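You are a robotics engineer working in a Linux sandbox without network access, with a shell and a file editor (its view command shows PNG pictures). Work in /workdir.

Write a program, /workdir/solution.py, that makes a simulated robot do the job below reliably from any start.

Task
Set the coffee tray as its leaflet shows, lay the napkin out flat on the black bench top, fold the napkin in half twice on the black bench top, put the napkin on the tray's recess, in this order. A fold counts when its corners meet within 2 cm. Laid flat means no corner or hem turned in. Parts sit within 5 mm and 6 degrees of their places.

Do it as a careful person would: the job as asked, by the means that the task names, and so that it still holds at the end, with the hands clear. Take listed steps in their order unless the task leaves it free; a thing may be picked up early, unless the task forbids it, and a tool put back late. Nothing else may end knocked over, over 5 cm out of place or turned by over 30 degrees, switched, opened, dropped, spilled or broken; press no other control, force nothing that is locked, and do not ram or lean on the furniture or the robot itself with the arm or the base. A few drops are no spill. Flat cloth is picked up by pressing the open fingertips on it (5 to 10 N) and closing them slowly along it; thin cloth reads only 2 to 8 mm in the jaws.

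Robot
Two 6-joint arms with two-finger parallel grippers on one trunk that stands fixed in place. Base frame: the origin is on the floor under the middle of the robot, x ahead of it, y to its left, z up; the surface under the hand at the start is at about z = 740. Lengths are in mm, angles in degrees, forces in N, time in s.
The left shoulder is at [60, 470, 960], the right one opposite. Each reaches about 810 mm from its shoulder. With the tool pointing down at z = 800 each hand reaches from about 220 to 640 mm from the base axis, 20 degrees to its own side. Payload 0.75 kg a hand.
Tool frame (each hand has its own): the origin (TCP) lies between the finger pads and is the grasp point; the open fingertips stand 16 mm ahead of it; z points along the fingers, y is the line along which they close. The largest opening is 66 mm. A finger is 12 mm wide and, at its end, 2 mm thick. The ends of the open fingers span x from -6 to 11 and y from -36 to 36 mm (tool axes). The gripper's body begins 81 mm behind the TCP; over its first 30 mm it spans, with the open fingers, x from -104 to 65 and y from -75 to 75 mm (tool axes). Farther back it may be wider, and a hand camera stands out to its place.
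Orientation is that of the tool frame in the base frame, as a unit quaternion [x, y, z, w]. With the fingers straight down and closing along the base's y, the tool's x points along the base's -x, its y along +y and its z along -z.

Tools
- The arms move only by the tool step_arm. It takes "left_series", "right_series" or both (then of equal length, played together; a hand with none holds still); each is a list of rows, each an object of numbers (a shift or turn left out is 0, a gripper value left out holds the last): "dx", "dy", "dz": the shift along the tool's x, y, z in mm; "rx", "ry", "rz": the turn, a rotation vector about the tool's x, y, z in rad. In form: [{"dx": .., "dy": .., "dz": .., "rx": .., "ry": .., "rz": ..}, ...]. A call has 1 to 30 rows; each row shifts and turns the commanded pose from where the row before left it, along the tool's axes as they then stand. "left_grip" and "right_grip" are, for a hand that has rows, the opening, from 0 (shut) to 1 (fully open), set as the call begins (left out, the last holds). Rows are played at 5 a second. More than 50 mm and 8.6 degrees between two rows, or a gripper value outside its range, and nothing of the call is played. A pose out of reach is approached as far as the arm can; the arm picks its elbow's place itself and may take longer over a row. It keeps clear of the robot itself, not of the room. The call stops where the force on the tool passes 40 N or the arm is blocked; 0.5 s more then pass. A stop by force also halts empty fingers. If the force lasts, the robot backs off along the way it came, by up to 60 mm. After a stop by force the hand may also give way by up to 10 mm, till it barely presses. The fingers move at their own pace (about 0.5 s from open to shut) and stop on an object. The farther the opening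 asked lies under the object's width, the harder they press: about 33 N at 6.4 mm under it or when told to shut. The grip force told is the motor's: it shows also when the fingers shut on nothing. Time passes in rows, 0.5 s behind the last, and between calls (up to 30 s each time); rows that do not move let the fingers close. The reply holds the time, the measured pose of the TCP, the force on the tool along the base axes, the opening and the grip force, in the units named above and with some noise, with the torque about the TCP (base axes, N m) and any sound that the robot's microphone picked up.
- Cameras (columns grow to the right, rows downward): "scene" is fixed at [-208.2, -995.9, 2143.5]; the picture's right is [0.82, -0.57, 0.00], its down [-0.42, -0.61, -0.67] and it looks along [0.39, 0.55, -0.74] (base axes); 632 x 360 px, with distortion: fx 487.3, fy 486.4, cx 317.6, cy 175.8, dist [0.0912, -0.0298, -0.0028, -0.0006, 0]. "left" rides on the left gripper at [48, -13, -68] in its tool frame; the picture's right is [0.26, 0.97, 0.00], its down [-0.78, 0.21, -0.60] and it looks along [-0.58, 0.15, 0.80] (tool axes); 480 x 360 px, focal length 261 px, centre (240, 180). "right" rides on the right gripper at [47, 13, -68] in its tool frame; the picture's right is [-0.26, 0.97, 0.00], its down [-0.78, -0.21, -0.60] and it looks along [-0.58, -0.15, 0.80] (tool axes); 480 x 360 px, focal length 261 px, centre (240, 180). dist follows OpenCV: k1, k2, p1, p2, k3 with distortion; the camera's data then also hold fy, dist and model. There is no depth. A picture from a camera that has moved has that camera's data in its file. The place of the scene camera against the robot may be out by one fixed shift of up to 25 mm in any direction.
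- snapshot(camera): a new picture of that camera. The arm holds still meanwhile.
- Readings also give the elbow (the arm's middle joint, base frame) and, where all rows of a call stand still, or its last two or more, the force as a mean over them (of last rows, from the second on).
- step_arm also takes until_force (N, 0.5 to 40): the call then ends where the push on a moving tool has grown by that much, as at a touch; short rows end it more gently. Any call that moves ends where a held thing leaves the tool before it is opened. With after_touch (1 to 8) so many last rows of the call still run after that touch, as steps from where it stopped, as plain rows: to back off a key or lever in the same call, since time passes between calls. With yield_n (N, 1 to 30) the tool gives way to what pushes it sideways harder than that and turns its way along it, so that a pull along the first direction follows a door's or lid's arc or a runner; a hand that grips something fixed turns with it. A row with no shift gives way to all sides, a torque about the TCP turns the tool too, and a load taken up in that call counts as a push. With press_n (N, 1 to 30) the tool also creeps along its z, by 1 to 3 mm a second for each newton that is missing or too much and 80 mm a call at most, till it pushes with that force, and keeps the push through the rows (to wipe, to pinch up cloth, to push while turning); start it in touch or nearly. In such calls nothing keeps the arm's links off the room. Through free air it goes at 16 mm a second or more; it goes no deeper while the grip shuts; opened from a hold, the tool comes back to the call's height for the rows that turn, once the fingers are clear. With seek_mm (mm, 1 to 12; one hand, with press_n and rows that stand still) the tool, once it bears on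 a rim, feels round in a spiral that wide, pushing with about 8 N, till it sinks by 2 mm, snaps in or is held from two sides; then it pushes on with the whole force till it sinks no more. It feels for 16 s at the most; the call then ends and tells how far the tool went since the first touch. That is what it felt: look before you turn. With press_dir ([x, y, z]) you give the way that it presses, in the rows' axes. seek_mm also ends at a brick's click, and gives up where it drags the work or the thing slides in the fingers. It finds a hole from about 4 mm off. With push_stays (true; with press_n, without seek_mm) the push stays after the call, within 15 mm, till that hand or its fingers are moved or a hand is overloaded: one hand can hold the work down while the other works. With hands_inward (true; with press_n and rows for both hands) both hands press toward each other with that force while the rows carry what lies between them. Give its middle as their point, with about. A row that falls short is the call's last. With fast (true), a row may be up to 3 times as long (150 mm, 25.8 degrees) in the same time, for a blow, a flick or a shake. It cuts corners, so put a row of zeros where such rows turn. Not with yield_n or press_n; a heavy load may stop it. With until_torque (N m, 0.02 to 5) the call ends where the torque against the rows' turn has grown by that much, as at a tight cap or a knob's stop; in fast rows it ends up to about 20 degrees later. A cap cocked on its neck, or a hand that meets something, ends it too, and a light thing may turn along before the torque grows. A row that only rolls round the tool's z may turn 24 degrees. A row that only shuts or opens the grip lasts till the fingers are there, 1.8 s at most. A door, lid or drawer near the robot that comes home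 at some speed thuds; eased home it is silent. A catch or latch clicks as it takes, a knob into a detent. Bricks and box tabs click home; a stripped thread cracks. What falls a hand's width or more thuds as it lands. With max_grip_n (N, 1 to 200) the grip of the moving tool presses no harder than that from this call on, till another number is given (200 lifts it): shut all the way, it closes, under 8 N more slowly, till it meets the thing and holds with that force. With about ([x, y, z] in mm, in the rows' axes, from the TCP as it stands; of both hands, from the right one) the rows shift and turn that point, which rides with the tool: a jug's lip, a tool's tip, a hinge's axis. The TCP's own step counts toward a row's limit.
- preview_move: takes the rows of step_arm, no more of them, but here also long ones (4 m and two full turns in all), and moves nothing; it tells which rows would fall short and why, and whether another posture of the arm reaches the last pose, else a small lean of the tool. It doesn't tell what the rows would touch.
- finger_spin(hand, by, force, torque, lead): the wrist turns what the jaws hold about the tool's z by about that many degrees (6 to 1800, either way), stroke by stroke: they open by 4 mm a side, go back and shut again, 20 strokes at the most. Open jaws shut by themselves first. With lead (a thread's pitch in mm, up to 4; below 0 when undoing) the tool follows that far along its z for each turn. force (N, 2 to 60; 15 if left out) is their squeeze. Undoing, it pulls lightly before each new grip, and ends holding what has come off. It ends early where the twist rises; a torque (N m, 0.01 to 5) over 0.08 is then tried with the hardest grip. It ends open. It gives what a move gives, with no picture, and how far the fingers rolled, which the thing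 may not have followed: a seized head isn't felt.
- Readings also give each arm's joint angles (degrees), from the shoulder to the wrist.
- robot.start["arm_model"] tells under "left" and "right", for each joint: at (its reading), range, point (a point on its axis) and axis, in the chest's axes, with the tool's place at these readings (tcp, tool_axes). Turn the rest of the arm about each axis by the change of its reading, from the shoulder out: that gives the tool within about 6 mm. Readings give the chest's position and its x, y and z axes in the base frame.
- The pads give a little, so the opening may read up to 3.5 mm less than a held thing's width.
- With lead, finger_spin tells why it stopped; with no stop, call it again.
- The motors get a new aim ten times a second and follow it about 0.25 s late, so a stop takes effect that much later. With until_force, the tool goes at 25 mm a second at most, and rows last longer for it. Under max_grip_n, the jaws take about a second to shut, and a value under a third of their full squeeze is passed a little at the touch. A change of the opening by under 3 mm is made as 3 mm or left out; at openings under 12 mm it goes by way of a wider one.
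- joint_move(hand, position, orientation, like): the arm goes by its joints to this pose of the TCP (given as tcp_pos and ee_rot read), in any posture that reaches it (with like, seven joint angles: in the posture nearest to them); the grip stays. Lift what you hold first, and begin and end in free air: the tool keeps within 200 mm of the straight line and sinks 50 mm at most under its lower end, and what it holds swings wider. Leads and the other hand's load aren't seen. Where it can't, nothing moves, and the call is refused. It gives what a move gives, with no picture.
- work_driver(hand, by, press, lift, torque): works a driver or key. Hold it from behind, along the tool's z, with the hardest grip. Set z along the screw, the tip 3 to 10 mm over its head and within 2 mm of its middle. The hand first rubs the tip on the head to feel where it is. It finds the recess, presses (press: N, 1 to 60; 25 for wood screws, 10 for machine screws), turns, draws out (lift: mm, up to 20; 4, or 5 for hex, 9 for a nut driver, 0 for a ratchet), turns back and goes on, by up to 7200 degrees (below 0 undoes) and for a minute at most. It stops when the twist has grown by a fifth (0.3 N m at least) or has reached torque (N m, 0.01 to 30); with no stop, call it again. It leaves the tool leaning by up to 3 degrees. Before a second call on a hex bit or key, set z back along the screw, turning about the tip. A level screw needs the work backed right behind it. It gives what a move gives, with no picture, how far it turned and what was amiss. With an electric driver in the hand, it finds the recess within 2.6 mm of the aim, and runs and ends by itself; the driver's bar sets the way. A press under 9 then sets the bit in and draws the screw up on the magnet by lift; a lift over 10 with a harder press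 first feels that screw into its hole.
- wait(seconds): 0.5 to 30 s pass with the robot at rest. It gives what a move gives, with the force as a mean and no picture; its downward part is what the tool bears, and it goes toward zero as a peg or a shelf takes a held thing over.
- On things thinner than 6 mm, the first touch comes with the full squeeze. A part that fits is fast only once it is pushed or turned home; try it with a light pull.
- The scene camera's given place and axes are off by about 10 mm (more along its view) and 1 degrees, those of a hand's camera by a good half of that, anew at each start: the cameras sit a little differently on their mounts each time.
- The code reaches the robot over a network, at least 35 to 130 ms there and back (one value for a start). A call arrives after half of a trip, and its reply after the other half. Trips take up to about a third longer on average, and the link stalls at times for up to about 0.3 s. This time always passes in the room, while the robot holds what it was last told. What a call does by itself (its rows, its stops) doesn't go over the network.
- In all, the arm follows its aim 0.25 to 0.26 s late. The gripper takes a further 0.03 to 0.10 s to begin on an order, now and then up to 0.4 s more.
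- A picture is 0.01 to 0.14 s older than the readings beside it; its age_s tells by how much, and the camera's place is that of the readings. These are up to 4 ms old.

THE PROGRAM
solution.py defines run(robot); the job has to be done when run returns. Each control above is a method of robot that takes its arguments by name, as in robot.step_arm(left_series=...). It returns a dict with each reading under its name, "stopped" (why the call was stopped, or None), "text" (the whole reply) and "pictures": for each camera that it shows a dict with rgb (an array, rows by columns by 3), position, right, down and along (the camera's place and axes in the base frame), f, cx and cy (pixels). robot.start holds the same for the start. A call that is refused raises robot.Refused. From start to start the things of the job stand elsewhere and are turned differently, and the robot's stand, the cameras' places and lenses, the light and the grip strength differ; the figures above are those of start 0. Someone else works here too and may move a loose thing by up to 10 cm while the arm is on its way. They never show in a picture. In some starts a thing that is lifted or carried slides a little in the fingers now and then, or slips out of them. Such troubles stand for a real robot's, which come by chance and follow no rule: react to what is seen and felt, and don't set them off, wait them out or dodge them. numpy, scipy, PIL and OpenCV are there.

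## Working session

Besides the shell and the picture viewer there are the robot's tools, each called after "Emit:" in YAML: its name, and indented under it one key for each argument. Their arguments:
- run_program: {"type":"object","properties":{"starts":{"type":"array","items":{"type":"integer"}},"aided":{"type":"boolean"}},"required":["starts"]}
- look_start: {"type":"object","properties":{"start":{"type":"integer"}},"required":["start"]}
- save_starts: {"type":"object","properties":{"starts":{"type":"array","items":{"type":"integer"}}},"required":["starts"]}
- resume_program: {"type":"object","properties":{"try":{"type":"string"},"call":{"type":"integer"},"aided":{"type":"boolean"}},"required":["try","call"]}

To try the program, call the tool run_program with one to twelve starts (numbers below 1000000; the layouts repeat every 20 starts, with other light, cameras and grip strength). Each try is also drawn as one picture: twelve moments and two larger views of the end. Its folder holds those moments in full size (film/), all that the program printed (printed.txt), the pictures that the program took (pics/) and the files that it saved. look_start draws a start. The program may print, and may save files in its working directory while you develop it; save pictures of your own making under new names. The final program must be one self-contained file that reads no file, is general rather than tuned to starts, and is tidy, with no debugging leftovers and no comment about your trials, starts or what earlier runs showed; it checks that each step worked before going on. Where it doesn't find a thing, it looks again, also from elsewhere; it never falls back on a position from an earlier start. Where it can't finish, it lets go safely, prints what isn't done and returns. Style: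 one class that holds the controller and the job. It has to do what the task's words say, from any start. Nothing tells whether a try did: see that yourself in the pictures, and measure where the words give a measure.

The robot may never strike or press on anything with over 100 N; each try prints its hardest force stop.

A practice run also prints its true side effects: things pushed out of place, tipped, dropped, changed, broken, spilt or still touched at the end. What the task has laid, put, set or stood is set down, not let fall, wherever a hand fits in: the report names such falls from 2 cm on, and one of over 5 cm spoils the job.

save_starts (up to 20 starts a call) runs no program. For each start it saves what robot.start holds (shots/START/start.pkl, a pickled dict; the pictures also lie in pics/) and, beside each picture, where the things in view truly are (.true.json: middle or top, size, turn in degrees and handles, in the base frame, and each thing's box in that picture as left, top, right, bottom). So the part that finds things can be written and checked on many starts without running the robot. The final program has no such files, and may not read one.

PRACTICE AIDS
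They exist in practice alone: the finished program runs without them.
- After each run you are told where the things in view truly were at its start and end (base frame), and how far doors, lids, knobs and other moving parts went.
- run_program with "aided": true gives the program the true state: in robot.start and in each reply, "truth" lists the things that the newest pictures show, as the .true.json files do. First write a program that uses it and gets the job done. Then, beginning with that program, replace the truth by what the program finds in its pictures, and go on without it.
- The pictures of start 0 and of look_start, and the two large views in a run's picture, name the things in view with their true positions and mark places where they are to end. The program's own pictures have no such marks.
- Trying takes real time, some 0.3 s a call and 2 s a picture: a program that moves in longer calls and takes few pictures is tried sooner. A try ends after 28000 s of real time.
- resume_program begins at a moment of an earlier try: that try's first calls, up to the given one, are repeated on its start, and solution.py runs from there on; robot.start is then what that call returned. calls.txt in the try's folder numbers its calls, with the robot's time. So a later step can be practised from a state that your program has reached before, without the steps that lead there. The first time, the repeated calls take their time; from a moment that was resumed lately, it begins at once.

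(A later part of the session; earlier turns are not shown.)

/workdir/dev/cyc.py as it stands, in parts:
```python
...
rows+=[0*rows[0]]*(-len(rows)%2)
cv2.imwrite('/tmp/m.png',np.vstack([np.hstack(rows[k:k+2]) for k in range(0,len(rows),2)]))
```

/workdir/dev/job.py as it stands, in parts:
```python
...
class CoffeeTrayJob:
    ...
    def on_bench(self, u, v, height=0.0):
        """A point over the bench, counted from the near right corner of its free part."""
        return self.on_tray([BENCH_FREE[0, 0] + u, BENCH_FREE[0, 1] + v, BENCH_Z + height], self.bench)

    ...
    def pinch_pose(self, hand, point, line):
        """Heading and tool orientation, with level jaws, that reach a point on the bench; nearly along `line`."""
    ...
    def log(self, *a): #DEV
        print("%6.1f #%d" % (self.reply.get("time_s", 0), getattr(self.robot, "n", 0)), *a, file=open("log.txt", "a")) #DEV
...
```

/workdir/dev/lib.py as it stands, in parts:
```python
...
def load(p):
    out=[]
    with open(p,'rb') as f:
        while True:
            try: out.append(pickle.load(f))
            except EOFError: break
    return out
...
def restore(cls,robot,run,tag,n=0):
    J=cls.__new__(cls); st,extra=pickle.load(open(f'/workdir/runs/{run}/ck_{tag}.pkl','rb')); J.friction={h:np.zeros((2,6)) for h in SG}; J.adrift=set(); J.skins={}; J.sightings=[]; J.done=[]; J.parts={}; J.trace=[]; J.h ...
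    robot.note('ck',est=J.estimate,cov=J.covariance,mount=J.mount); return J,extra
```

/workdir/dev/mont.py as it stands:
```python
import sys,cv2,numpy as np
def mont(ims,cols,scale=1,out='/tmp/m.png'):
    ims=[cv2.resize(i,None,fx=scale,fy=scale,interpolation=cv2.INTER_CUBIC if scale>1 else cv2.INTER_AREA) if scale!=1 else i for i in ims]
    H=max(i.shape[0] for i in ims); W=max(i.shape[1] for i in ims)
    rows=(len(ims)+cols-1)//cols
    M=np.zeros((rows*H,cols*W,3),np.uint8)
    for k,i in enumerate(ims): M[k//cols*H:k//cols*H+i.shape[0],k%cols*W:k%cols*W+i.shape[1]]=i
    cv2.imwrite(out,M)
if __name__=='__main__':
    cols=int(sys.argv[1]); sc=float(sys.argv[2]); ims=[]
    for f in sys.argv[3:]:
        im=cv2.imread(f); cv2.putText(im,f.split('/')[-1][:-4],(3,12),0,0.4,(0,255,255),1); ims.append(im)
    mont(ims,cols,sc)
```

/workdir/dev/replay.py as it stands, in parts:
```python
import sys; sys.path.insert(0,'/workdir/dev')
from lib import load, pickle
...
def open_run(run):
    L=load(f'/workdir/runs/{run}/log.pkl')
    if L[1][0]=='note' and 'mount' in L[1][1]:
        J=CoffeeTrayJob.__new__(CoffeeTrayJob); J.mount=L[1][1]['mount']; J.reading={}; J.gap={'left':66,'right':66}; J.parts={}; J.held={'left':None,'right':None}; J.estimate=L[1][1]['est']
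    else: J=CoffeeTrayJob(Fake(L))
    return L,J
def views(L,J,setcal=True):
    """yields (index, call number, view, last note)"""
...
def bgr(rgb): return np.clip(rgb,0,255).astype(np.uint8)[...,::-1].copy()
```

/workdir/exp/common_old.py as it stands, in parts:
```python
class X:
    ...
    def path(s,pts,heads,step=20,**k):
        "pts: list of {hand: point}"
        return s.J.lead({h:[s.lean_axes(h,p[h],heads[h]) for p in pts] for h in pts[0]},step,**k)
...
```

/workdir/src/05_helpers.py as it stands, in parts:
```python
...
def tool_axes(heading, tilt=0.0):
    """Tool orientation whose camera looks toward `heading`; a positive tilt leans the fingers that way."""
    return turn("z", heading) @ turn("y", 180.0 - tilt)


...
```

```bash
cd /workdir; cat > /tmp/v.py <<'E'
import sys; sys.path.insert(0,'/workdir/dev')
from replay import *
ims=[]
for run,ns in (('093_start2',range(47,86)),('093_start13',range(40,47)),('093_start13',range(112,117))):
    L,J=open_run(run)
    for i,n,v,note in views(L,J):
        if n in ns:
            im=bgr(v.raw)
            cv2.putText(im,f'{run[9:]} {n}',(2,12),0,.5,(0,255,255)); ims.append(cv2.resize(im,None,fx=.8,fy=.8,interpolation=cv2.INTER_AREA))
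print(len(ims)); ims+=[0*ims[0]]*(-len(ims)%4)
cv2.imwrite('/tmp/m.png',np.vstack([np.hstack(ims[k:k+4]) for k in range(0,len(ims),4)]))
E
python3 /tmp/v.py
```

```text
8
```

View /tmp/m.png

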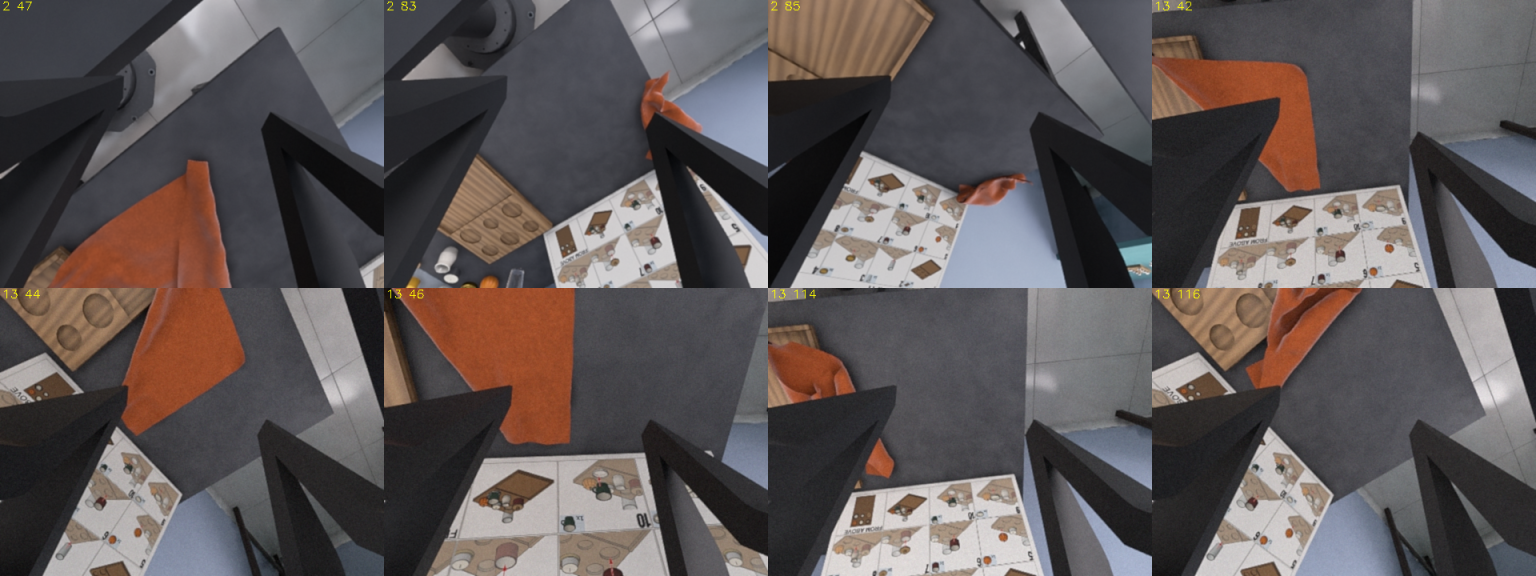

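```bash
cd /workdir; cp -r src dev/src_ctx15a; for d in runs/089_* runs/09[012]_*; do echo -n "$(basename $d): "; grep -E "#[0-9]+ (caught|LAY)" $d/log.txt | awk '{if($3=="caught")printf " C%s ",$4; else printf "|%s %s %s| ",substr($4,1,1),$5,$7}'; echo; done | cut -c1-200; cat src/40_room.py | sed -n 1,75p; cat dev/go.sh; sed -n 1,80p dev/dry.py
```

```text
089_start0: |s 243 2.0,| |t 148 7.5,| |s 224 4.8,| |t 243 1.7,| 
089_start1: |s 243 6.6,| 
089_start10: |t 138 2.7,| |t 202 2.3,| |t 243 2.7,| |s 243 2.3,| |t 186 2.5,| |s 201 2.9,| 
089_start11: |s 243 3.7,| |t 97 2.0,| |s 243 2.4,| |s 166 1.7,| 
089_start12: |t 229 2.6,| 
089_start2: |s 172 2.0,| |t 243 2.4,| |s 208 2.0,| |t 235 1.5,| 
089_start3: |s 238 1.6,| |t 185 1.6,| 
089_start4: |s 243 6.3,| 
089_start5: 
089_start6: 
089_start7: 
089_start9: |t 114 6.4,| 
090_start0: 
090_start1: 
090_start13: 
090_start2: 
090_start3: 
090_start4: 
090_start5: 
090_start7: 
091_start0:  C1.4 |t 265 2.0,| |s 239 1.4,| |t 298 2.0,| |s 237 1.7,| 
091_start1:  C1.8 |t 315 2.1,| |s 222 2.4,| |t 293 2.1,| |s 297 0.3,| 
091_start13:  C1.6 |t 326 2.3,| |s 229 2.3,| |t 249 1.7,| |s 204 1.7,| 
091_start2:  C1.4 |t 295 2.2,| |s 264 1.9,| |t 226 1.4,| 
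091_start3:  C1.6 |t 324 2.4,|  C1.5 |t 341 1.9,| 
091_start4:  C1.8 |t 346 1.8,| |s 257 1.4,| |t 347 2.8,| |s 241 1.8,| 
091_start5:  C1.8 |t 325 1.7,|  C1.5 |t 353 2.0,| |s 254 1.7,| 
091_start7:  C1.7 |t 330 1.9,| |s 243 1.9,| |t 321 2.2,| |s 237 2.2,| 
092_start0:  C1.7 |s 302 1.7| |t 239 1.4| 
092_start1:  C1.4 |s 346 1.4| |t 229 1.4| |s 237 1.4| |t 346 1.4|  C1.4 |s 348 1.4| 
092_start13:  C1.6 |s 326 1.6| |t 229 1.4| |s 343 1.3| |t 230 1.4|  C1.2 |s 207 1.3| 
092_start2:  C1.5 |s 318 1.5| |t 181 1.5| |s 252 1.5| |t 342 1.5| 
092_start3:  C1.9 |s 340 1.6| |t 241 1.6| 
092_start4:  C0.0 |s 348 0.0| |t 240 0.0| 
092_start5:  C1.3 |s 316 1.3|  C1.5 |s 348 1.5| |t 237 1.5| 
092_start7:  C1.4 |s 349 1.4| |t 233 1.4| 

    # ---------------------------------------------------------------- keeping clear

    @staticmethod
    def skin(corners, pitch):
        """Points on the faces of a six-sided piece, given by its corners in the order of `box_corners`."""
        cube = corners.reshape(2, 2, 2, 3)
        counts = [int(length(np.diff(cube, axis=k)).max() / pitch) + 2 for k in range(3)]
        shares = np.stack(np.meshgrid(*[np.linspace(0, 1, n) for n in counts], indexing="ij"), -1).reshape(-1, 3)
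        shares = shares[np.any((shares == 0) | (shares == 1), 1)]
        a, b, c = (np.stack([1 - share, share], 1) for share in shares.T)
        return np.einsum("ni,nj,nk,ijkl->nl", a, b, c, cube)

    def gripper_skin(self, gap):
        """Points on the gripper's surface in the tool frame: those of the fingers, and those of the body."""
        key = round(gap)
        if key not in self.skins:
            self.skins[key] = (np.vstack([self.skin(piece, 7.0) for piece in self.finger_pieces(key)]),
                               np.vstack([self.skin(box_corners(*box), 14.0) for box in BODY_BOXES]))
        return self.skins[key]

    def room_around(self, points, spared=(), tray=True):
        """Least distance of these points from the fixtures, the tray and all parts but the spared ones."""
        if not self.estimate[TRAY_POSE].any():
            return np.inf
        u, v, z = self.to_tray(points, self.bench).T
        room = min((WALL_U - u).min(), np.maximum(v - CLUTTER_V, z - CLUTTER_Z).min(),
                   *(np.maximum(0.89 * (foot - u) + 0.45 * (z - BENCH_Z), side * (end - v)).min() for foot, end, side in LEAFLETS))
        if tray:
            local = self.to_tray(points)
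            rim = np.where(local[:, 0] > PLATE_U + 3, PLATE_Z, RIM_Z)
            room = min(room, np.maximum((np.abs(local[:, :2]) - TRAY_HALF).max(1), z - rim).min())
        for name, part in self.parts.items():
            if name not in spared:
                room = min(room, self.distance_to(self.posts(part), points))
        return room

    def clearance(self, position, axes, gap, spared=(), over_tray=False):
        """Room around the gripper; its fingers may come near the spared parts, the bench and, if so told, the tray."""
        fingers, body = (position + points @ axes.T for points in self.gripper_skin(gap))
        return min(self.room_around(fingers, spared, not over_tray), self.room_around(body), body[:, 2].min() - BENCH_Z)

    def room_beside(self, hand, position, axes):
        """Distance of a gripper at this pose from the other gripper, its wrist included."""
        other = OTHER[hand]
        there, there_axes = self.pose(other)
        if length(position - 120 * axes[:, 2] - there + 120 * there_axes[:, 2]) > 380:
            return np.inf
        points = (position + np.vstack(self.gripper_skin(OPENING)) @ axes.T - there) @ there_axes
        boxes = [(piece.min(0), piece.max(0)) for piece in self.finger_pieces(self.gap[other])] + list(BODY_BOXES)
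        return min(length(np.maximum(np.maximum(low - points, points - high), 0)).min() for low, high in boxes)

    @staticmethod
    def posts(part):
        """Upright cylinders that hold a part, each as x, y, radius and top."""
        spec = PARTS[part.name]
        posts = [[*part.foot[:2], spec.radius, part.foot[2] + spec.height]]
        if spec.lug and part.yaw is None:
            posts[0][2] = sum(spec.lug)
        elif spec.lug:
            posts.append([*(part.foot + spec.lug[0] * direction(part.yaw))[:2], spec.lug[1], posts[0][3]])
        return np.array(posts)

    @staticmethod
    def distance_to(posts, points):
        return min(np.maximum(np.hypot(points[:, 0] - x, points[:, 1] - y) - radius, points[:, 2] - top).min()
                   for x, y, radius, top in posts)

    def part_hull(self, part):
        """Points around a part."""
        ring = direction(np.arange(0, 360, 30))
        return np.vstack([[x, y, z] + 1.04 * radius * ring for x, y, radius, top in self.posts(part)
                          for z in (part.foot[2], top)])
#!/bin/bash
# go.sh exp/X.py : build and dry-run on a flat napkin
cd /workdir; python3 dev/build.py $1; DRY="048_start7 flat" timeout 500 python3 dev/dry.py 048_start7 158 2>&1 | tail -${2:-4}
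"""dry.py RUN CALL : runs solution.py against a crude stand-in (ideal arms, napkin drawn as a still quad) to catch coding errors"""
import sys,os,runpy,numpy as np,cv2,time; sys.path.insert(0,'/workdir/dev')
from lib import load,Rot
import job
L=load(f'/workdir/runs/{sys.argv[1]}/log.pkl'); N=int(sys.argv[2])
calls=[r for n,k,r in L if n!='note']; first=int(sys.argv[3]) if len(sys.argv)>3 else 0
calls=calls[:N-first+1]
class Dry:
    class Refused(Exception): pass
    def __init__(s):
        s.state=dict(next(r for r in calls[::-1] if 'left_tcp_pos' in r)); s.state.pop('pictures',None); s.start={**calls[0],**s.state}
        s.truth=next((r['truth'] for r in calls[::-1] if any(t['name']=='napkin' for t in r.get('truth') or [])),[])
        s.mount=job.CoffeeTrayJob(type('F',(),{'start':load('/workdir/runs/035_start2/log.pkl')[0][2]})).mount; s.n=0; s.rows=0
    def rep(s,**k): s.n+=1; return {**s.state,'stopped':None,'truth':s.truth,**k}
    def pose(s,h): return np.array(s.state[h+'_tcp_pos'],float),Rot.from_quat(s.state[h+'_ee_rot']).as_matrix()
    def step_arm(s,**kw):
        for h in ('left','right'):
            p,R=s.pose(h)
            for r in kw.get(h+'_series',[]):
                d=np.array([r.get(k,0) for k in('dx','dy','dz')]); w=[r.get(k,0) for k in('rx','ry','rz')]
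                assert np.linalg.norm(d)<50.01*(3 if kw.get('fast') else 1) and np.isfinite(d).all(); p=p+R@d; R=R@Rot.from_rotvec(w).as_matrix(); s.rows+=1
            s.state[h+'_tcp_pos']=p; s.state[h+'_ee_rot']=Rot.from_matrix(R).as_quat(); s.state[h+'_ft_force']=[0,0,float(np.clip(748-(p+16*R[:,2])[2],0,20))*3]; s.state.pop(h+'_mean force',None)
            if h+'_grip' in kw: s.state[h+'_finger_gap']=max(2,66*kw[h+'_grip'])
        return s.rep()
    def joint_move(s,hand,position,orientation,like=None): s.state[hand+'_tcp_pos']=position; s.state[hand+'_ee_rot']=orientation; return s.rep()
    def wait(s,**k): return s.rep()
    def snapshot(s,camera):
        h='left' if camera=='scene' else camera
        p,R=s.pose(h); e=p+R@s.mount[h][0]; A=R@s.mount[h][1]; im=np.full((360,480,3),70,np.uint8)
        for t in s.truth:
            if t['name']=='napkin':
                c=np.array(t['own_corners'],float); c=c if t['lies_open']>0.6 else np.array(t['centre'])+np.array([[-74,-74,0],[74,-74,0],[74,74,0],[-74,74,0]])*[1,2 if t['lies_open']>.35 else 1,1]; c[:,2]=741; l=(c-e)@A; l[:,2]=np.maximum(l[:,2],5); cv2.fillPoly(im,[(l[:,:2]/l[:,2:]*261+[240,180]).astype(np.int32)],(220,110,50))
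        s.n+=1; return dict(stopped=None,truth=s.truth,pictures={camera:dict(rgb=im,position=e,right=A[:,0],down=A[:,1],along=A[:,2],f=261,cx=240,cy=180)})
os.makedirs('/tmp/dry',exist_ok=True); os.chdir('/tmp/dry'); os.system('rm -f /tmp/dry/*'); r=Dry(); t=time.time()
runpy.run_path('/workdir/solution.py')['run'](r); print('dry ok: calls',r.n,'rows',r.rows,'cpu',round(time.time()-t))
```

```bash
cd /workdir; ls -d runs/045*; grep -hE "TRUTH|mid|fold|\[\[" runs/045_*/log.txt | cut -c1-200 | head -24; cat > /tmp/r.py <<'E'
import sys; sys.path.insert(0,'/workdir/dev')
from replay import *
from lib import restore
import json
known=json.load(open('/workdir/dev/cal.json'))
for s in (5,0,13):
    run=[v for v in known.values() if v.endswith('start%d'%s)][0]
    class F: start=load(f'/workdir/runs/093_start{s}/log.pkl')[0][2]
    J,_=restore(CoffeeTrayJob,F(),run,'cal')
    J.reading['left']=(np.array([270,440,1020.]),tool_axes(0))
    print(s,J.on_bench(0,0))
    for line in (90,80):
      for v in (20,35,50,70):
        row=[]
        for u in range(80,230,20):
            p=J.pinch_pose('right',J.on_bench(u,v),line)
            row.append('  --  ' if p is None else '%3d/%2d'%(p[0],np.degrees(np.arccos(-p[1][2,2]))))
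        print(line,v,' '.join(row))
E
grep -n "def restore" -A22 dev/lib.py dev/*.py exp/*.py | head -40; cat dev/build.py
```

```text
runs/045_start0
 430.1 #248 l [[293, 362, 3], [314, 68, 13], [28, 52, 1], [50, 345, 1]] 0.91 15.0 tips [[6, -483, 263], [182, 323, 2]] [36.0, 1.7]
 446.8 #257 held [[294, 359, 3], [301, 64, 13], [55, 44, 1], [49, 341, 1]] 0.85 21.0 tips [[174, 77, 7], [182, 323, 1]] [1.7, 1.7]
 449.7 #258 hang [[205, 335, 55], [198, 44, 42], [186, 6, 74], [167, 298, 46]] 0.18 186.0 tips [[186, 48, 172], [188, 297, 175]] [1.7, 1.7]
 449.7 #259 TRUTH h [[454, 383, 795], [449, 91, 782], [436, 53, 814], [434, 344, 786]] 0.17 927.0
 452.2 #260 brush [[203, 329, 1], [220, 43, 7], [194, 12, 4], [184, 304, 1]] 0.26 127.0 tips [[171, 49, 115], [173, 298, 116]] [1.7, 1.7]
 455.1 #261 laid [[176, 339, 3], [200, 48, 11], [161, 13, 2], [155, 294, 1]] 0.51 26.0 tips [[59, 52, 13], [60, 299, 13]] [1.7, 1.7]
 455.1 #261 laid MISS [[21.0, 45.0, 2.0], [39.0, 36.0, 9.0]]
 458.8 #262 hang [[-2, 324, 56], [43, 36, 61], [49, 7, 95], [-10, 287, 62]] 0.14 209.0 tips [[21, 50, 199], [24, 299, 176]] [1.7, 1.7]
 465.1 #265 laid2 [[72, 336, 1], [73, 43, 1], [85, 7, 1], [65, 296, 19]] 0.48 26.0 tips [[189, 51, 15], [189, 296, 6]] [1.7, 1.7]
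 465.1 #265 laid2 MISS [[7.0, 40.0, -18.0], [-12.0, 36.0, 0.0]]
 483.1 #276 TRUTH f1 [[324, 381, 741], [327, 89, 741], [336, 53, 741], [316, 341, 759]] 0.5 762.0
 483.1 #276 f1 [[72, 335, 1], [72, 43, 1], [81, 7, 1], [64, 295, 19]] 0.5 22.0 tips [[8, -484, 264], [90, 69, 335]] [13.6, 66.0]
 483.1 #276 f1 MISS [[8.0, 40.0, -18.0], [-9.0, 36.0, 0.0]]
 486.0 #279 TRUTH c [[324, 381, 741], [327, 89, 741], [336, 53, 741], [316, 341, 759]] 0.5 762.0
dev/lib.py:101:def restore(cls,robot,run,tag,n=0):
dev/lib.py-102-    J=cls.__new__(cls); st,extra=pickle.load(open(f'/workdir/runs/{run}/ck_{tag}.pkl','rb')); J.friction={h:np.zeros((2,6)) for h in SG}; J.adrift=set(); J.skins={}; J.sightings=[]; J.done=[]; J.parts={}; J.trace=[]; J.heading={}; J.twist={}; J.caught=False; J.__dict__.update(st); J.robot=robot; J.reply=robot.start; robot.n=n
dev/lib.py-103-    robot.note('ck',est=J.estimate,cov=J.covariance,mount=J.mount); return J,extra
--
dev/lib.py:101:def restore(cls,robot,run,tag,n=0):
dev/lib.py-102-    J=cls.__new__(cls); st,extra=pickle.load(open(f'/workdir/runs/{run}/ck_{tag}.pkl','rb')); J.friction={h:np.zeros((2,6)) for h in SG}; J.adrift=set(); J.skins={}; J.sightings=[]; J.done=[]; J.parts={}; J.trace=[]; J.heading={}; J.twist={}; J.caught=False; J.__dict__.update(st); J.robot=robot; J.reply=robot.start; robot.n=n
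dev/lib.py-103-    robot.note('ck',est=J.estimate,cov=J.covariance,mount=J.mount); return J,extra
"""build.py [experiment.py] : concatenates src into solution.py; with an experiment, appends it and records calls; 'final' strips #DEV lines"""
import sys,glob
src=''.join(open(f).read() for f in sorted(glob.glob('/workdir/src/*.py')))
arg=sys.argv[1] if len(sys.argv)>1 else None
open('/workdir/dev/job.py','w').write(src)
if arg=='final':
    open('/workdir/solution.py','w').write(''.join(l for l in src.splitlines(True) if '#DEV' not in l))
elif arg:
    pre="\nimport sys, time, pickle; sys.path.insert(0,'/workdir/dev')\nfrom lib import Rec, save, restore\nnp.set_printoptions(precision=2,suppress=True,linewidth=200)\n"
    open('/workdir/solution.py','w').write(src+pre+open(arg).read())
# undefined names / methods
import ast,builtins,re
code=open('/workdir/solution.py').read()
if "common.py" in code: code+='\n'+open('/workdir/exp/common.py').read()
tree=ast.parse(code); known=set(dir(builtins))
for n in ast.walk(tree):
    if isinstance(n,(ast.FunctionDef,ast.ClassDef)): known.add(n.name)
    elif isinstance(n,ast.alias): known.add((n.asname or n.name).split('.')[0])
glob_=set(known)|{n.id for st in tree.body if not isinstance(st,(ast.FunctionDef,ast.ClassDef)) for n in ast.walk(st) if isinstance(n,ast.Name)}
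def check(fn):
    loc={n.id for n in ast.walk(fn) if isinstance(n,ast.Name) and isinstance(n.ctx,ast.Store)}|{n.arg for n in ast.walk(fn) if isinstance(n,ast.arg)}|{n.name for n in ast.walk(fn) if isinstance(n,ast.ExceptHandler)}
    for n in ast.walk(fn):
        if isinstance(n,ast.Name) and n.id not in loc|glob_: print('UNDEFINED',n.id,'in',fn.name)
for st in tree.body:
    if isinstance(st,ast.FunctionDef): check(st)
    if isinstance(st,ast.ClassDef):
        for f in st.body:
            if isinstance(f,ast.FunctionDef): check(f)
attrs={n.attr for n in ast.walk(tree) if isinstance(n,ast.Attribute) and isinstance(n.ctx,ast.Store)}|known
for n in ast.walk(tree):
    if isinstance(n,ast.Attribute) and isinstance(n.value,ast.Name) and n.value.id in('self','J') and n.attr not in attrs and not n.attr.startswith('__'): print('NO ATTRIBUTE',n.attr,n.lineno)
```

```bash
cd /workdir; wc -l src/*.py; cat src/00_head.py src/05_helpers.py src/10_arm.py
```

```text
    79 src/00_head.py
    90 src/05_helpers.py
   241 src/10_arm.py
   113 src/20_camera.py
   236 src/30_tray.py
    73 src/40_room.py
   189 src/42_parts_see.py
   291 src/45_parts_move.py
   126 src/50_napkin.py
   187 src/60_cloth.py
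   284 src/65_spread.py
   161 src/70_fold.py
    46 src/80_dev.py
     4 src/90_run.py
  2120 total
"""Sets the coffee tray, then spreads the napkin, folds it twice and lays it in the tray's recess.

Lengths are in mm and angles in degrees.  Poses are (position, rotation matrix) in the base frame.
The tray doubles as a calibration target: every picture of it refines a model of each arm's errors.
"""
import itertools
from types import SimpleNamespace as Record

import cv2
import numpy as np
from scipy import ndimage
from scipy.spatial.transform import Rotation

UP = np.array([0.0, 0.0, 1.0])
SIDE = {"left": -1, "right": 1}
OTHER = {"left": "right", "right": "left"}

# Arm: link lengths, joint limits kept a little inside the true ones, and the joints' softness.
UPPER_ARM, ELBOW_OFFSET, FOREARM, HAND = 300.0, 60.0, 300.0, 200.0
JOINT_LOW = np.array([-100.0, -60.0, 27.0, -150.0, 12.0, -168.0])
JOINT_HIGH = np.array([100.0, 70.5, 160.0, 150.0, 120.0, 168.0])
COMPLIANCE = np.array([1.0, 0.19, 0.21, 3.0, 1.2, 3.0])  # degrees per N m
STAND_X = 256.0  # how near a low gripper's body may come to the robot's stand
FREE_FORCE = 2.0  # the upward force that friction makes a hand read on its way down

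# Gripper, in the tool frame; a finger's y counts outward from half the opening.
OPENING = 66.0
GRIP = 20.0  # squeeze on the parts, N
TIP = np.array([2.5, 0.0, 16.5])
FINGER_SECTIONS = ((17.0, -2.0, 8.0, 0.0, 2.5), (-36.0, -24.0, 27.0, 4.0, 26.0), (-70.0, -22.0, 22.0, 4.0, 27.0))
BODY_BOXES = (((-23, -76, -99), (21, 76, -75)), ((15, -26, -96), (68, 26, -66)), ((-118, -23, -138), (-20, 23, -95)),
              ((-40, -32, -230), (32, 32, -95)))

# Spread of the arm errors: joint offsets, base shift, base lean, camera shift, camera turn.
ERROR_SPREAD = np.array([0.7, 0.7, 1.0, 2.5, 2.0, 2.0, 5, 5, 3, 0.35, 0.35, 5, 5, 5, 0.8, 0.8, 0.8])
ERRORS = {"left": np.arange(17), "right": np.arange(17, 34)}
TRAY_POSE = np.arange(34, 37)

# Tray, in its own frame: u points from the recess to the seats, v to the left.
BENCH_Z, RECESS_Z, PLATE_Z, RIM_Z = 740.0, 748.0, 755.0, 758.0
TRAY_HALF = np.array([172.0, 115.0])
PLATE_U, RECESS_U = 26.0, -69.0
SEATS = {"glass": (132.5, 72.8, 21.1), "dish": (132.5, 0.0, 25.6), "pumpkin": (132.5, -72.8, 23.1),
         "pot": (61.7, 72.8, 25.4), "jug": (61.7, 0.0, 19.6), "saucer": (61.7, -72.8, 27.4)}

# The parts in the leaflet's order.
#   rim: height, then the radii of the edges seen there; bulge: half height of a rounded body; skirt: a disc's thickness
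#   hue: log(R/G), log(G/B) and log brightness against the bench; patch: the radii between which that colour shows
#   grip: width, fingertips' height and pad depth of the hold; lug: reach and radius of a handle or spout
#   on: the part that carries it; foot: the height of its foot when set; yaw and period: its turn when set
PARTS = {name: Record(**{"bulge": 0.0, "skirt": 0.0, "lug": None, "on": None, "foot": RECESS_Z, "yaw": None, "period": 360.0, **spec})
         for name, spec in dict(
    glass=dict(radius=23.0, height=72.0, rim=(72.0, 21.3, 23.1), hue=(0.0, 0.0, 0.1), patch=(0, 20), grip=(45, 51, 9)),
    dish=dict(radius=24.5, height=12.0, rim=(11.5, 22.0, 24.8), hue=(0.23, 0.8, 0.4), patch=(0, 22), grip=(49, 5.5, 3)),
    candle=dict(radius=19.0, height=22.0, rim=(22.0, 19.1), hue=(0.02, 0.08, 1.1), patch=(0, 18), grip=(38, 11, 5),
                on="dish", foot=752.0),
    pumpkin=dict(radius=25.5, height=46.0, rim=(19.0, 25.0), hue=(0.55, 0.85, 0.45), patch=(6, 22), grip=(49, 13, 6),
                 bulge=21.0, yaw=0.0, period=36.0),
    pot=dict(radius=25.0, height=38.0, rim=(38.0, 22.0, 24.8), hue=(0.42, 0.1, 0.2), patch=(22.5, 25), grip=(49, 19, 9)),
    lid=dict(radius=26.0, height=26.0, rim=(12.0, 26.0), hue=(0.15, 0.24, 0.65), patch=(0, 24), grip=(17, 16, 4),
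             skirt=4.0, on="pot", foot=779.0),
    jug=dict(radius=20.5, height=52.0, rim=(52.0, 15.0, 18.3), hue=(0.02, 0.08, 1.0), patch=(15, 18), grip=(36.5, 36, 12),
             lug=(18.0, 6.0), yaw=90.0),
    saucer=dict(radius=29.0, height=16.0, rim=(16.0, 29.1), hue=(0.02, 0.08, 1.0), patch=(0, 28), grip=(57, 9, 4)),
    cup=dict(radius=26.5, height=50.0, rim=(50.0, 23.8, 26.7), hue=(-0.22, 0.14, 0.2), patch=(24, 26.5), grip=(53, 31, 9),
             lug=(35.0, 9.0), yaw=-90.0, on="saucer", foot=753.0),
).items()}

HEADINGS, TILTS = np.arange(-180.0, 180.0, 6.0), np.arange(-42.0, 52.0, 3.0)  # the holds that are tried

# The bench in the frame of the tray as first seen: where parts may stand and where the napkin has room (each as near
# right and far left corner), the wall, the two leaning leaflets (foot, end, side) and the next table's things.
PARTS_AREA = np.array([[-215.0, -312.0], [350.0, 115.0]])
BENCH_FREE = np.array([[-205.0, 117.0], [222.0, 500.0]])
WALL_U = 378.0
LEAFLETS = ((218.0, 90.0, 1), (170.0, -308.0, -1))
CLUTTER_V, CLUTTER_Z = -335.0, 772.0

NAPKIN = 296.0  # side

def turn(axis, degrees):
    """Rotation matrix about the x, y or z axis."""
    c, s = np.cos(np.radians(degrees)), np.sin(np.radians(degrees))
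    if axis == "x":
        return np.array([[1, 0, 0], [0, c, -s], [0, s, c]])
    if axis == "y":
        return np.array([[c, 0, s], [0, 1, 0], [-s, 0, c]])
    return np.array([[c, -s, 0], [s, c, 0], [0, 0, 1]])


def spin(vector):
    """Rotation matrix of a rotation vector in degrees."""
    return cv2.Rodrigues(np.radians(np.asarray(vector, float)))[0]


def spin_vector(matrix):
    return np.degrees(Rotation.from_matrix(matrix).as_rotvec())


def tool_axes(heading, tilt=0.0):
    """Tool orientation whose camera looks toward `heading`; a positive tilt leans the fingers that way."""
    return turn("z", heading) @ turn("y", 180.0 - tilt)


def wrap(degrees, period=360.0):
    return (degrees + period / 2) % period - period / 2


def bearing(vector):
    return np.degrees(np.arctan2(vector[1], vector[0]))


def direction(degrees):
    """Level unit vector (or vectors) at the given bearing."""
    a = np.radians(degrees)
    return np.stack([np.cos(a), np.sin(a), np.zeros_like(a)], -1)


def length(vectors):
    return np.linalg.norm(vectors, axis=-1)


def unit(vectors):
    return vectors / np.maximum(length(vectors), 1e-9)[..., None]


def at_height(point, z):
    return np.array([point[0], point[1], z], float)


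def at_height_all(points, z):
    return points * [1, 1, 0] + z * UP


def box_corners(low, high):
    return np.array(np.meshgrid(*zip(low, high), indexing="ij"), float).reshape(3, -1).T


def sample(image, pixels, outside=0.0):
    """Bilinear samples of an image at an array of (column, row) positions."""
    flat = np.clip(pixels, -1e4, 1e4).reshape(-1, pixels.shape[-2], 2).astype(np.float32)
    values = cv2.remap(image, flat, None, cv2.INTER_LINEAR, borderValue=(outside,) * 4)
    return values.reshape(pixels.shape[:-1] + image.shape[2:])


class CoffeeTrayJob:
    """Controller of the two arms, and the job that it does."""

    class Trouble(Exception):
        """A step that cannot be finished."""

    def __init__(self, robot):
        self.robot = robot
        self.reading, self.gap, self.command, self.mount = {}, {}, {}, {}
        self.note(robot.start)
        for hand in SIDE:
            position, axes = self.command[hand] = self.reading[hand]
            eye, eye_axes = self.given_pose(robot.start["pictures"][hand])
            self.mount[hand] = axes.T @ (eye - position), axes.T @ eye_axes
        self.estimate = np.zeros(37)
        self.sightings = []
        self.trace = [] #DEV
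        self.covariance = np.eye(34) #DEV
        self.parts, self.heading, self.twist, self.skins = {}, {}, {}, {}
        self.done = []
        self.friction = {hand: np.zeros((2, 6)) for hand in SIDE}
        self.adrift = set()
        self.caught = False

    # ---------------------------------------------------------------- kinematics

    @staticmethod
    def shoulder(hand):
        return np.array([60.0, -470.0 * SIDE[hand], 960.0])

    def forward(self, hand, q):
        """Tool pose of the ideal arm."""
        side = SIDE[hand]
        axes = turn("z", side * q[0]) @ turn("y", q[1])
        position = self.shoulder(hand) + axes @ [ELBOW_OFFSET, 0.0, UPPER_ARM]
        axes = axes @ turn("y", q[2])
        position = position + FOREARM * axes[:, 2]
        axes = axes @ turn("z", side * q[3]) @ turn("y", q[4]) @ turn("z", side * q[5])
        return position + HAND * axes[:, 2], axes

    def inverse(self, hand, position, axes):
        """Joint angles of the ideal arm, elbow up; a pose out of reach gives the stretched arm."""
        side, upper = SIDE[hand], np.hypot(ELBOW_OFFSET, UPPER_ARM)
        wrist = position - HAND * axes[:, 2] - self.shoulder(hand)
        bend = np.arccos(np.clip((wrist @ wrist - upper ** 2 - FOREARM ** 2) / (2 * upper * FOREARM), -1, 1))
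        crook = np.arctan2(ELBOW_OFFSET, UPPER_ARM)
        lean = np.arctan2(np.hypot(*wrist[:2]), wrist[2])
        lean -= np.arctan2(FOREARM * np.sin(bend), upper + FOREARM * np.cos(bend))
        swing = np.arctan2(wrist[1], wrist[0])
        m = (turn("z", np.degrees(swing)) @ turn("y", np.degrees(lean + bend))).T @ axes
        return np.degrees([side * swing, lean - crook, bend + crook, side * np.arctan2(m[1, 2], m[0, 2]),
                           np.arccos(np.clip(m[2, 2], -1, 1)), side * np.arctan2(m[2, 1], -m[2, 0])])

    def true_pose(self, hand, q, errors=None):
        """Where the tool really is when the joints read q."""
        errors = self.estimate[ERRORS[hand]] if errors is None else errors
        position, axes = self.forward(hand, q + errors[:6])
        lean, base = spin([errors[9], errors[10], 0.0]), self.shoulder(hand)
        return base + errors[6:9] + lean @ (position - base), lean @ axes

    def joints_for(self, hand, position, axes):
        """The joint readings at which the tool really has this pose."""
        errors = self.estimate[ERRORS[hand]]
        lean, base = spin([errors[9], errors[10], 0.0]), self.shoulder(hand)
        return self.inverse(hand, base + lean.T @ (position - base - errors[6:9]), lean.T @ axes) - errors[:6]

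    def reaches(self, hand, position, axes, margin=0.0):
        """Whether the joints allow this pose, with the gripper clear of the robot's stand."""
        q = self.joints_for(hand, position, axes)
        x, _, z = self.forward(hand, q)[0] - 100 * axes[:, 2]
        clear = z > 1000 or x > STAND_X - 0.45 * max(z - 857, 0)
        return bool(clear and np.all(q > JOINT_LOW + margin) and np.all(q < JOINT_HIGH - margin))

    def joints(self, hand):
        return self.inverse(hand, *self.reading[hand])

    def pose(self, hand):
        return self.true_pose(hand, self.joints(hand))

    def camera_on_tool(self, hand, errors=None):
        errors = self.estimate[ERRORS[hand]] if errors is None else errors
        return self.mount[hand][0] + errors[11:14], spin(errors[14:17]) @ self.mount[hand][1]

    # ---------------------------------------------------------------- motion

    def note(self, reply):
        for hand in SIDE:
            axes = Rotation.from_quat(reply[hand + "_ee_rot"]).as_matrix()
            self.reading[hand] = np.array(reply[hand + "_tcp_pos"], float), axes
            self.gap[hand] = reply[hand + "_finger_gap"]
        self.reply = reply

    def dead_band(self, hand, q):
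        """Middle and half width of the range in which a joint's command may lie off its angle at rest."""
        upper, fore, tool = np.sin(np.radians([q[1] + 11.3, q[1] + q[2], q[1] + q[2] + q[4]]))
        weight = 6.2 * upper + 3.6 * fore + 0.65 * tool + 0.12  # rough torque at the shoulder, N m
        low, high = self.friction[hand]
        half = np.array([0.1, 0.45 + 0.05 * weight, 0.3, 0.15, 0.2, 0.2])
        return (np.array([0.0, -0.1 - 0.15 * weight, -0.25, 0.0, 0.0, 0.0]) + (high + low) / 2,
                np.maximum(half + (high - low) / 2, 0.4 * half))

    def play(self, aims, gap=None, step=48.0, **options):
        """Sends each hand in `aims` through its commanded joint angles; tells whether no stop came."""
        rows, poses = {hand: [] for hand in aims}, {hand: [self.command[hand]] for hand in aims}
        for postures in zip(*aims.values()):
            moves = []
            for hand, q in zip(aims, postures):
                (position, axes), (goal, goal_axes) = poses[hand][-1], self.forward(hand, q)
                moves.append((goal - position, spin_vector(axes.T @ goal_axes)))
            count = int(max(max(1, np.ceil(length(a) / step), np.ceil(length(b) / 8.4)) for a, b in moves))
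            for hand, (shift, rotation) in zip(aims, moves):
                for _ in range(count):
                    position, axes = poses[hand][-1]
                    values = np.r_[axes.T @ shift, np.radians(rotation)] / count
                    rows[hand].append(dict(zip(("dx", "dy", "dz", "rx", "ry", "rz"), values.tolist())))
                    poses[hand].append((position + shift / count, axes @ spin(rotation / count)))
        if gap is not None:
            options.update({hand + "_grip": float(np.clip(gap / OPENING, 0, 1)) for hand in aims})
        for first in range(0, max(map(len, rows.values())), 30):
            series = {hand + "_series": rows[hand][first:first + 30] for hand in aims}
            self.note(self.robot.step_arm(**series, **options))
            if self.reply["stopped"] or any("out of reach" in key for key in self.reply):
                self.command.update({hand: self.reading[hand] for hand in aims})
                self.adrift.update(aims)
                self.log("STOPPED", self.reply["stopped"], [v for k, v in self.reply.items() if "out of reach" in k]) #DEV
                return False
            self.command.update({hand: poses[hand][:first + 31][-1] for hand in aims})
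        return True

    def give(self, hand, q, force):
        """Angles by which the soft joints must be led for the fingertips to exert this force."""
        poses = [self.forward(hand, q + 0.01 * e) for e in np.vstack([np.zeros(6), np.eye(6)])]
        tips = np.array([position + axes @ TIP for position, axes in poses])
        return COMPLIANCE * ((tips[1:] - tips[0]) @ force) / np.radians(0.01) / 1000

    def follow(self, paths, rest=0, **options):
        """Moves each hand through the joint angles of its path, leading each joint by its friction.

        `rest` more rows let the arm come to a stand, and the friction is learnt from where it does.
        """
        aims, ways = {hand: [] for hand in paths}, {}
        for hand, path in paths.items():
            if hand in self.adrift and self.tip(hand)[2] > RIM_Z + 60:
                self.take_posture(hand, self.joints(hand))
            first = before = self.joints(hand)
            middle, half = self.dead_band(hand, before)
            drag = np.clip((self.inverse(hand, *self.command[hand]) - before - middle) / half, -1, 1)
            for q in path + path[-1:] * rest:
                middle, half = self.dead_band(hand, q)
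                drag = np.clip(drag + (q - before) / 0.12, -1, 1)
                aims[hand].append(q + middle + half * drag)
                before = q
            ways[hand] = np.where((before - first) * drag > 1.0, np.trunc(drag), 0)
        if not self.play(aims, **options):
            return False
        for hand, way in ways.items():
            if rest and hand not in self.adrift and self.tip(hand)[2] > BENCH_Z + 10:
                short = np.clip(paths[hand][-1] - self.joints(hand), -0.6, 0.6)
                self.friction[hand] += 0.3 * short * np.array([way < 0, way > 0])
        return True

    def bear_down(self, hand, force, floor, tries=5):
        """Leads the fingertips down until they press with this force; `floor` is where they should touch."""
        felt = self.reply[hand + "_ft_force"][2] - FREE_FORCE
        for _ in range(tries):
            q, (position, axes) = self.joints(hand), self.pose(hand)
            air = np.clip(self.tip(hand)[2] - floor, 0, 8) if felt < 2.5 else 0.0
            lead = self.joints_for(hand, position - air * UP, axes) - q + self.give(hand, q, (felt - force) * UP)
            aim = self.inverse(hand, *self.command[hand]) + lead
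            if not self.play({hand: [aim, aim, aim]}):
                return False
            felt = self.reply.get(hand + "_mean force", self.reply[hand + "_ft_force"])[2] - FREE_FORCE
            if felt > force - 1.5:
                return True
        return False

    def straight(self, hand, start, goal, step):
        """Joint angles along the straight line between two tool poses."""
        rotation = spin_vector(start[1].T @ goal[1])
        count = int(max(1, np.ceil(length(goal[0] - start[0]) / step), np.ceil(length(rotation) / 7.0)))
        return [self.joints_for(hand, start[0] + (goal[0] - start[0]) * t, start[1] @ spin(rotation * t))
                for t in np.arange(1, count + 1) / count]

    def sweep(self, hand, start, goal, step=38.0):
        """Joint angles evenly spaced between two postures."""
        ways = [self.forward(hand, start + (goal - start) * t) for t in np.linspace(0, 1, 5)]
        travel = sum(length(b[0] - a[0]) for a, b in zip(ways, ways[1:]))
        turning = sum(length(spin_vector(a[1].T @ b[1])) for a, b in zip(ways, ways[1:]))
        count = int(max(1, np.ceil(travel / step), np.ceil(turning / 7.2)))
        return [start + (goal - start) * t for t in np.arange(1, count + 1) / count]

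    def line_to(self, hand, position, axes=None, step=25.0, **options):
        start = self.pose(hand)
        goal = np.asarray(position, float), start[1] if axes is None else axes
        return self.follow({hand: self.straight(hand, start, goal, step)}, **options)

    def swing_to(self, hand, position, axes, **options):
        """Takes an empty hand to a pose by its joints, arching over what stands in the way."""
        start, goal = self.joints(hand), self.joints_for(hand, np.asarray(position, float), axes)
        path = self.sweep(hand, start, goal)
        share = np.arange(1, len(path) + 1) / len(path)

        def room(q):
            pose = self.true_pose(hand, q)
            return min(self.clearance(*pose, OPENING), self.room_beside(hand, *pose))

        least = min(25.0, room(start) - 2, room(goal) - 2)
        arches = [list(path - np.outer(np.sqrt(4 * share * (1 - share)), [0, arch, 0, 0, 0, 0])) for arch in range(0, 31, 5)]
        clear = next((arch for arch in arches if all(room(q) > least for q in arch)), None)
        if not clear: self.log("NO ARCH", hand, [round(min(map(room, arch))) for arch in arches], round(least)) #DEV
        return self.follow({hand: clear or max(arches, key=lambda arch: min(map(room, arch)))}, **options)

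    def set_gap(self, hand, gap, **options):
        return self.play({hand: [self.inverse(hand, *self.command[hand])]}, gap=gap, **options)

    def take_posture(self, hand, q):
        """Commands joint angles outright, which also makes the commanded pose known after a stop."""
        position, axes = self.forward(hand, q + self.dead_band(hand, q)[0])
        try:
            self.note(self.robot.joint_move(hand=hand, position=position.tolist(), like=np.insert(q, 2, 0).tolist(),
                                            orientation=Rotation.from_matrix(axes).as_quat().tolist()))
            self.command[hand] = self.reading[hand] if self.reply["stopped"] else (position, axes)
            self.adrift.discard(hand)
            return not self.reply["stopped"]
        except self.robot.Refused as refusal:
            self.log("REFUSED", refusal) #DEV
            return False

    def settle(self, hand, position, axes, point=np.zeros(3), within=(0.8, 1.5, 1.0), tries=6):
        """Works a point of the tool onto its place against the joints' friction.

        `within` holds the level distance, the height and the angle that may remain.
        """
        scale, boldness, step = np.repeat(within, (2, 1, 3)), np.full(6, 0.7), np.zeros(6)

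        def miss(q):
            now, now_axes = self.true_pose(hand, q)
            return np.r_[now + now_axes @ point - position - axes @ point, spin_vector(now_axes @ axes.T)] / scale

        for attempt in range(tries + 1):
            q = self.joints(hand)
            left = miss(q)
            self.trace.append(left * scale) #DEV
            if max(length(left[:2]), abs(left[2]), length(left[3:])) < 1:
                return True
            slopes = np.array([miss(q + 0.01 * e) - left for e in np.eye(6)]).T / 0.01
            before, step = step, -np.linalg.solve(slopes.T @ slopes + np.diag([1, 8, 3, 1, 1, 1]), slopes.T @ left)
            boldness[step * before < -0.01] *= 0.6
            aim = self.inverse(hand, *self.command[hand])
            middle, half = self.dead_band(hand, q)
            slack = np.maximum(half - np.sign(step) * (aim - q - middle), 0) * (np.abs(step) > 0.25 * half)
            if attempt == tries or not self.play({hand: [aim + step + boldness * np.sign(step) * slack] * 4}):
                return False

    def park(self, hand):
        position = np.array([270.0, -440.0 * SIDE[hand], 1020.0])
        for _ in range(3):
            if length(self.pose(hand)[0] - position) < 40 or self.swing_to(hand, position, tool_axes(0)):
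                return
            self.line_to(hand, self.pose(hand)[0] + [0, -70 * SIDE[hand], 20])

    def use(self, hand):
        """Gives one hand the whole bench."""
        self.park(OTHER[hand])
```

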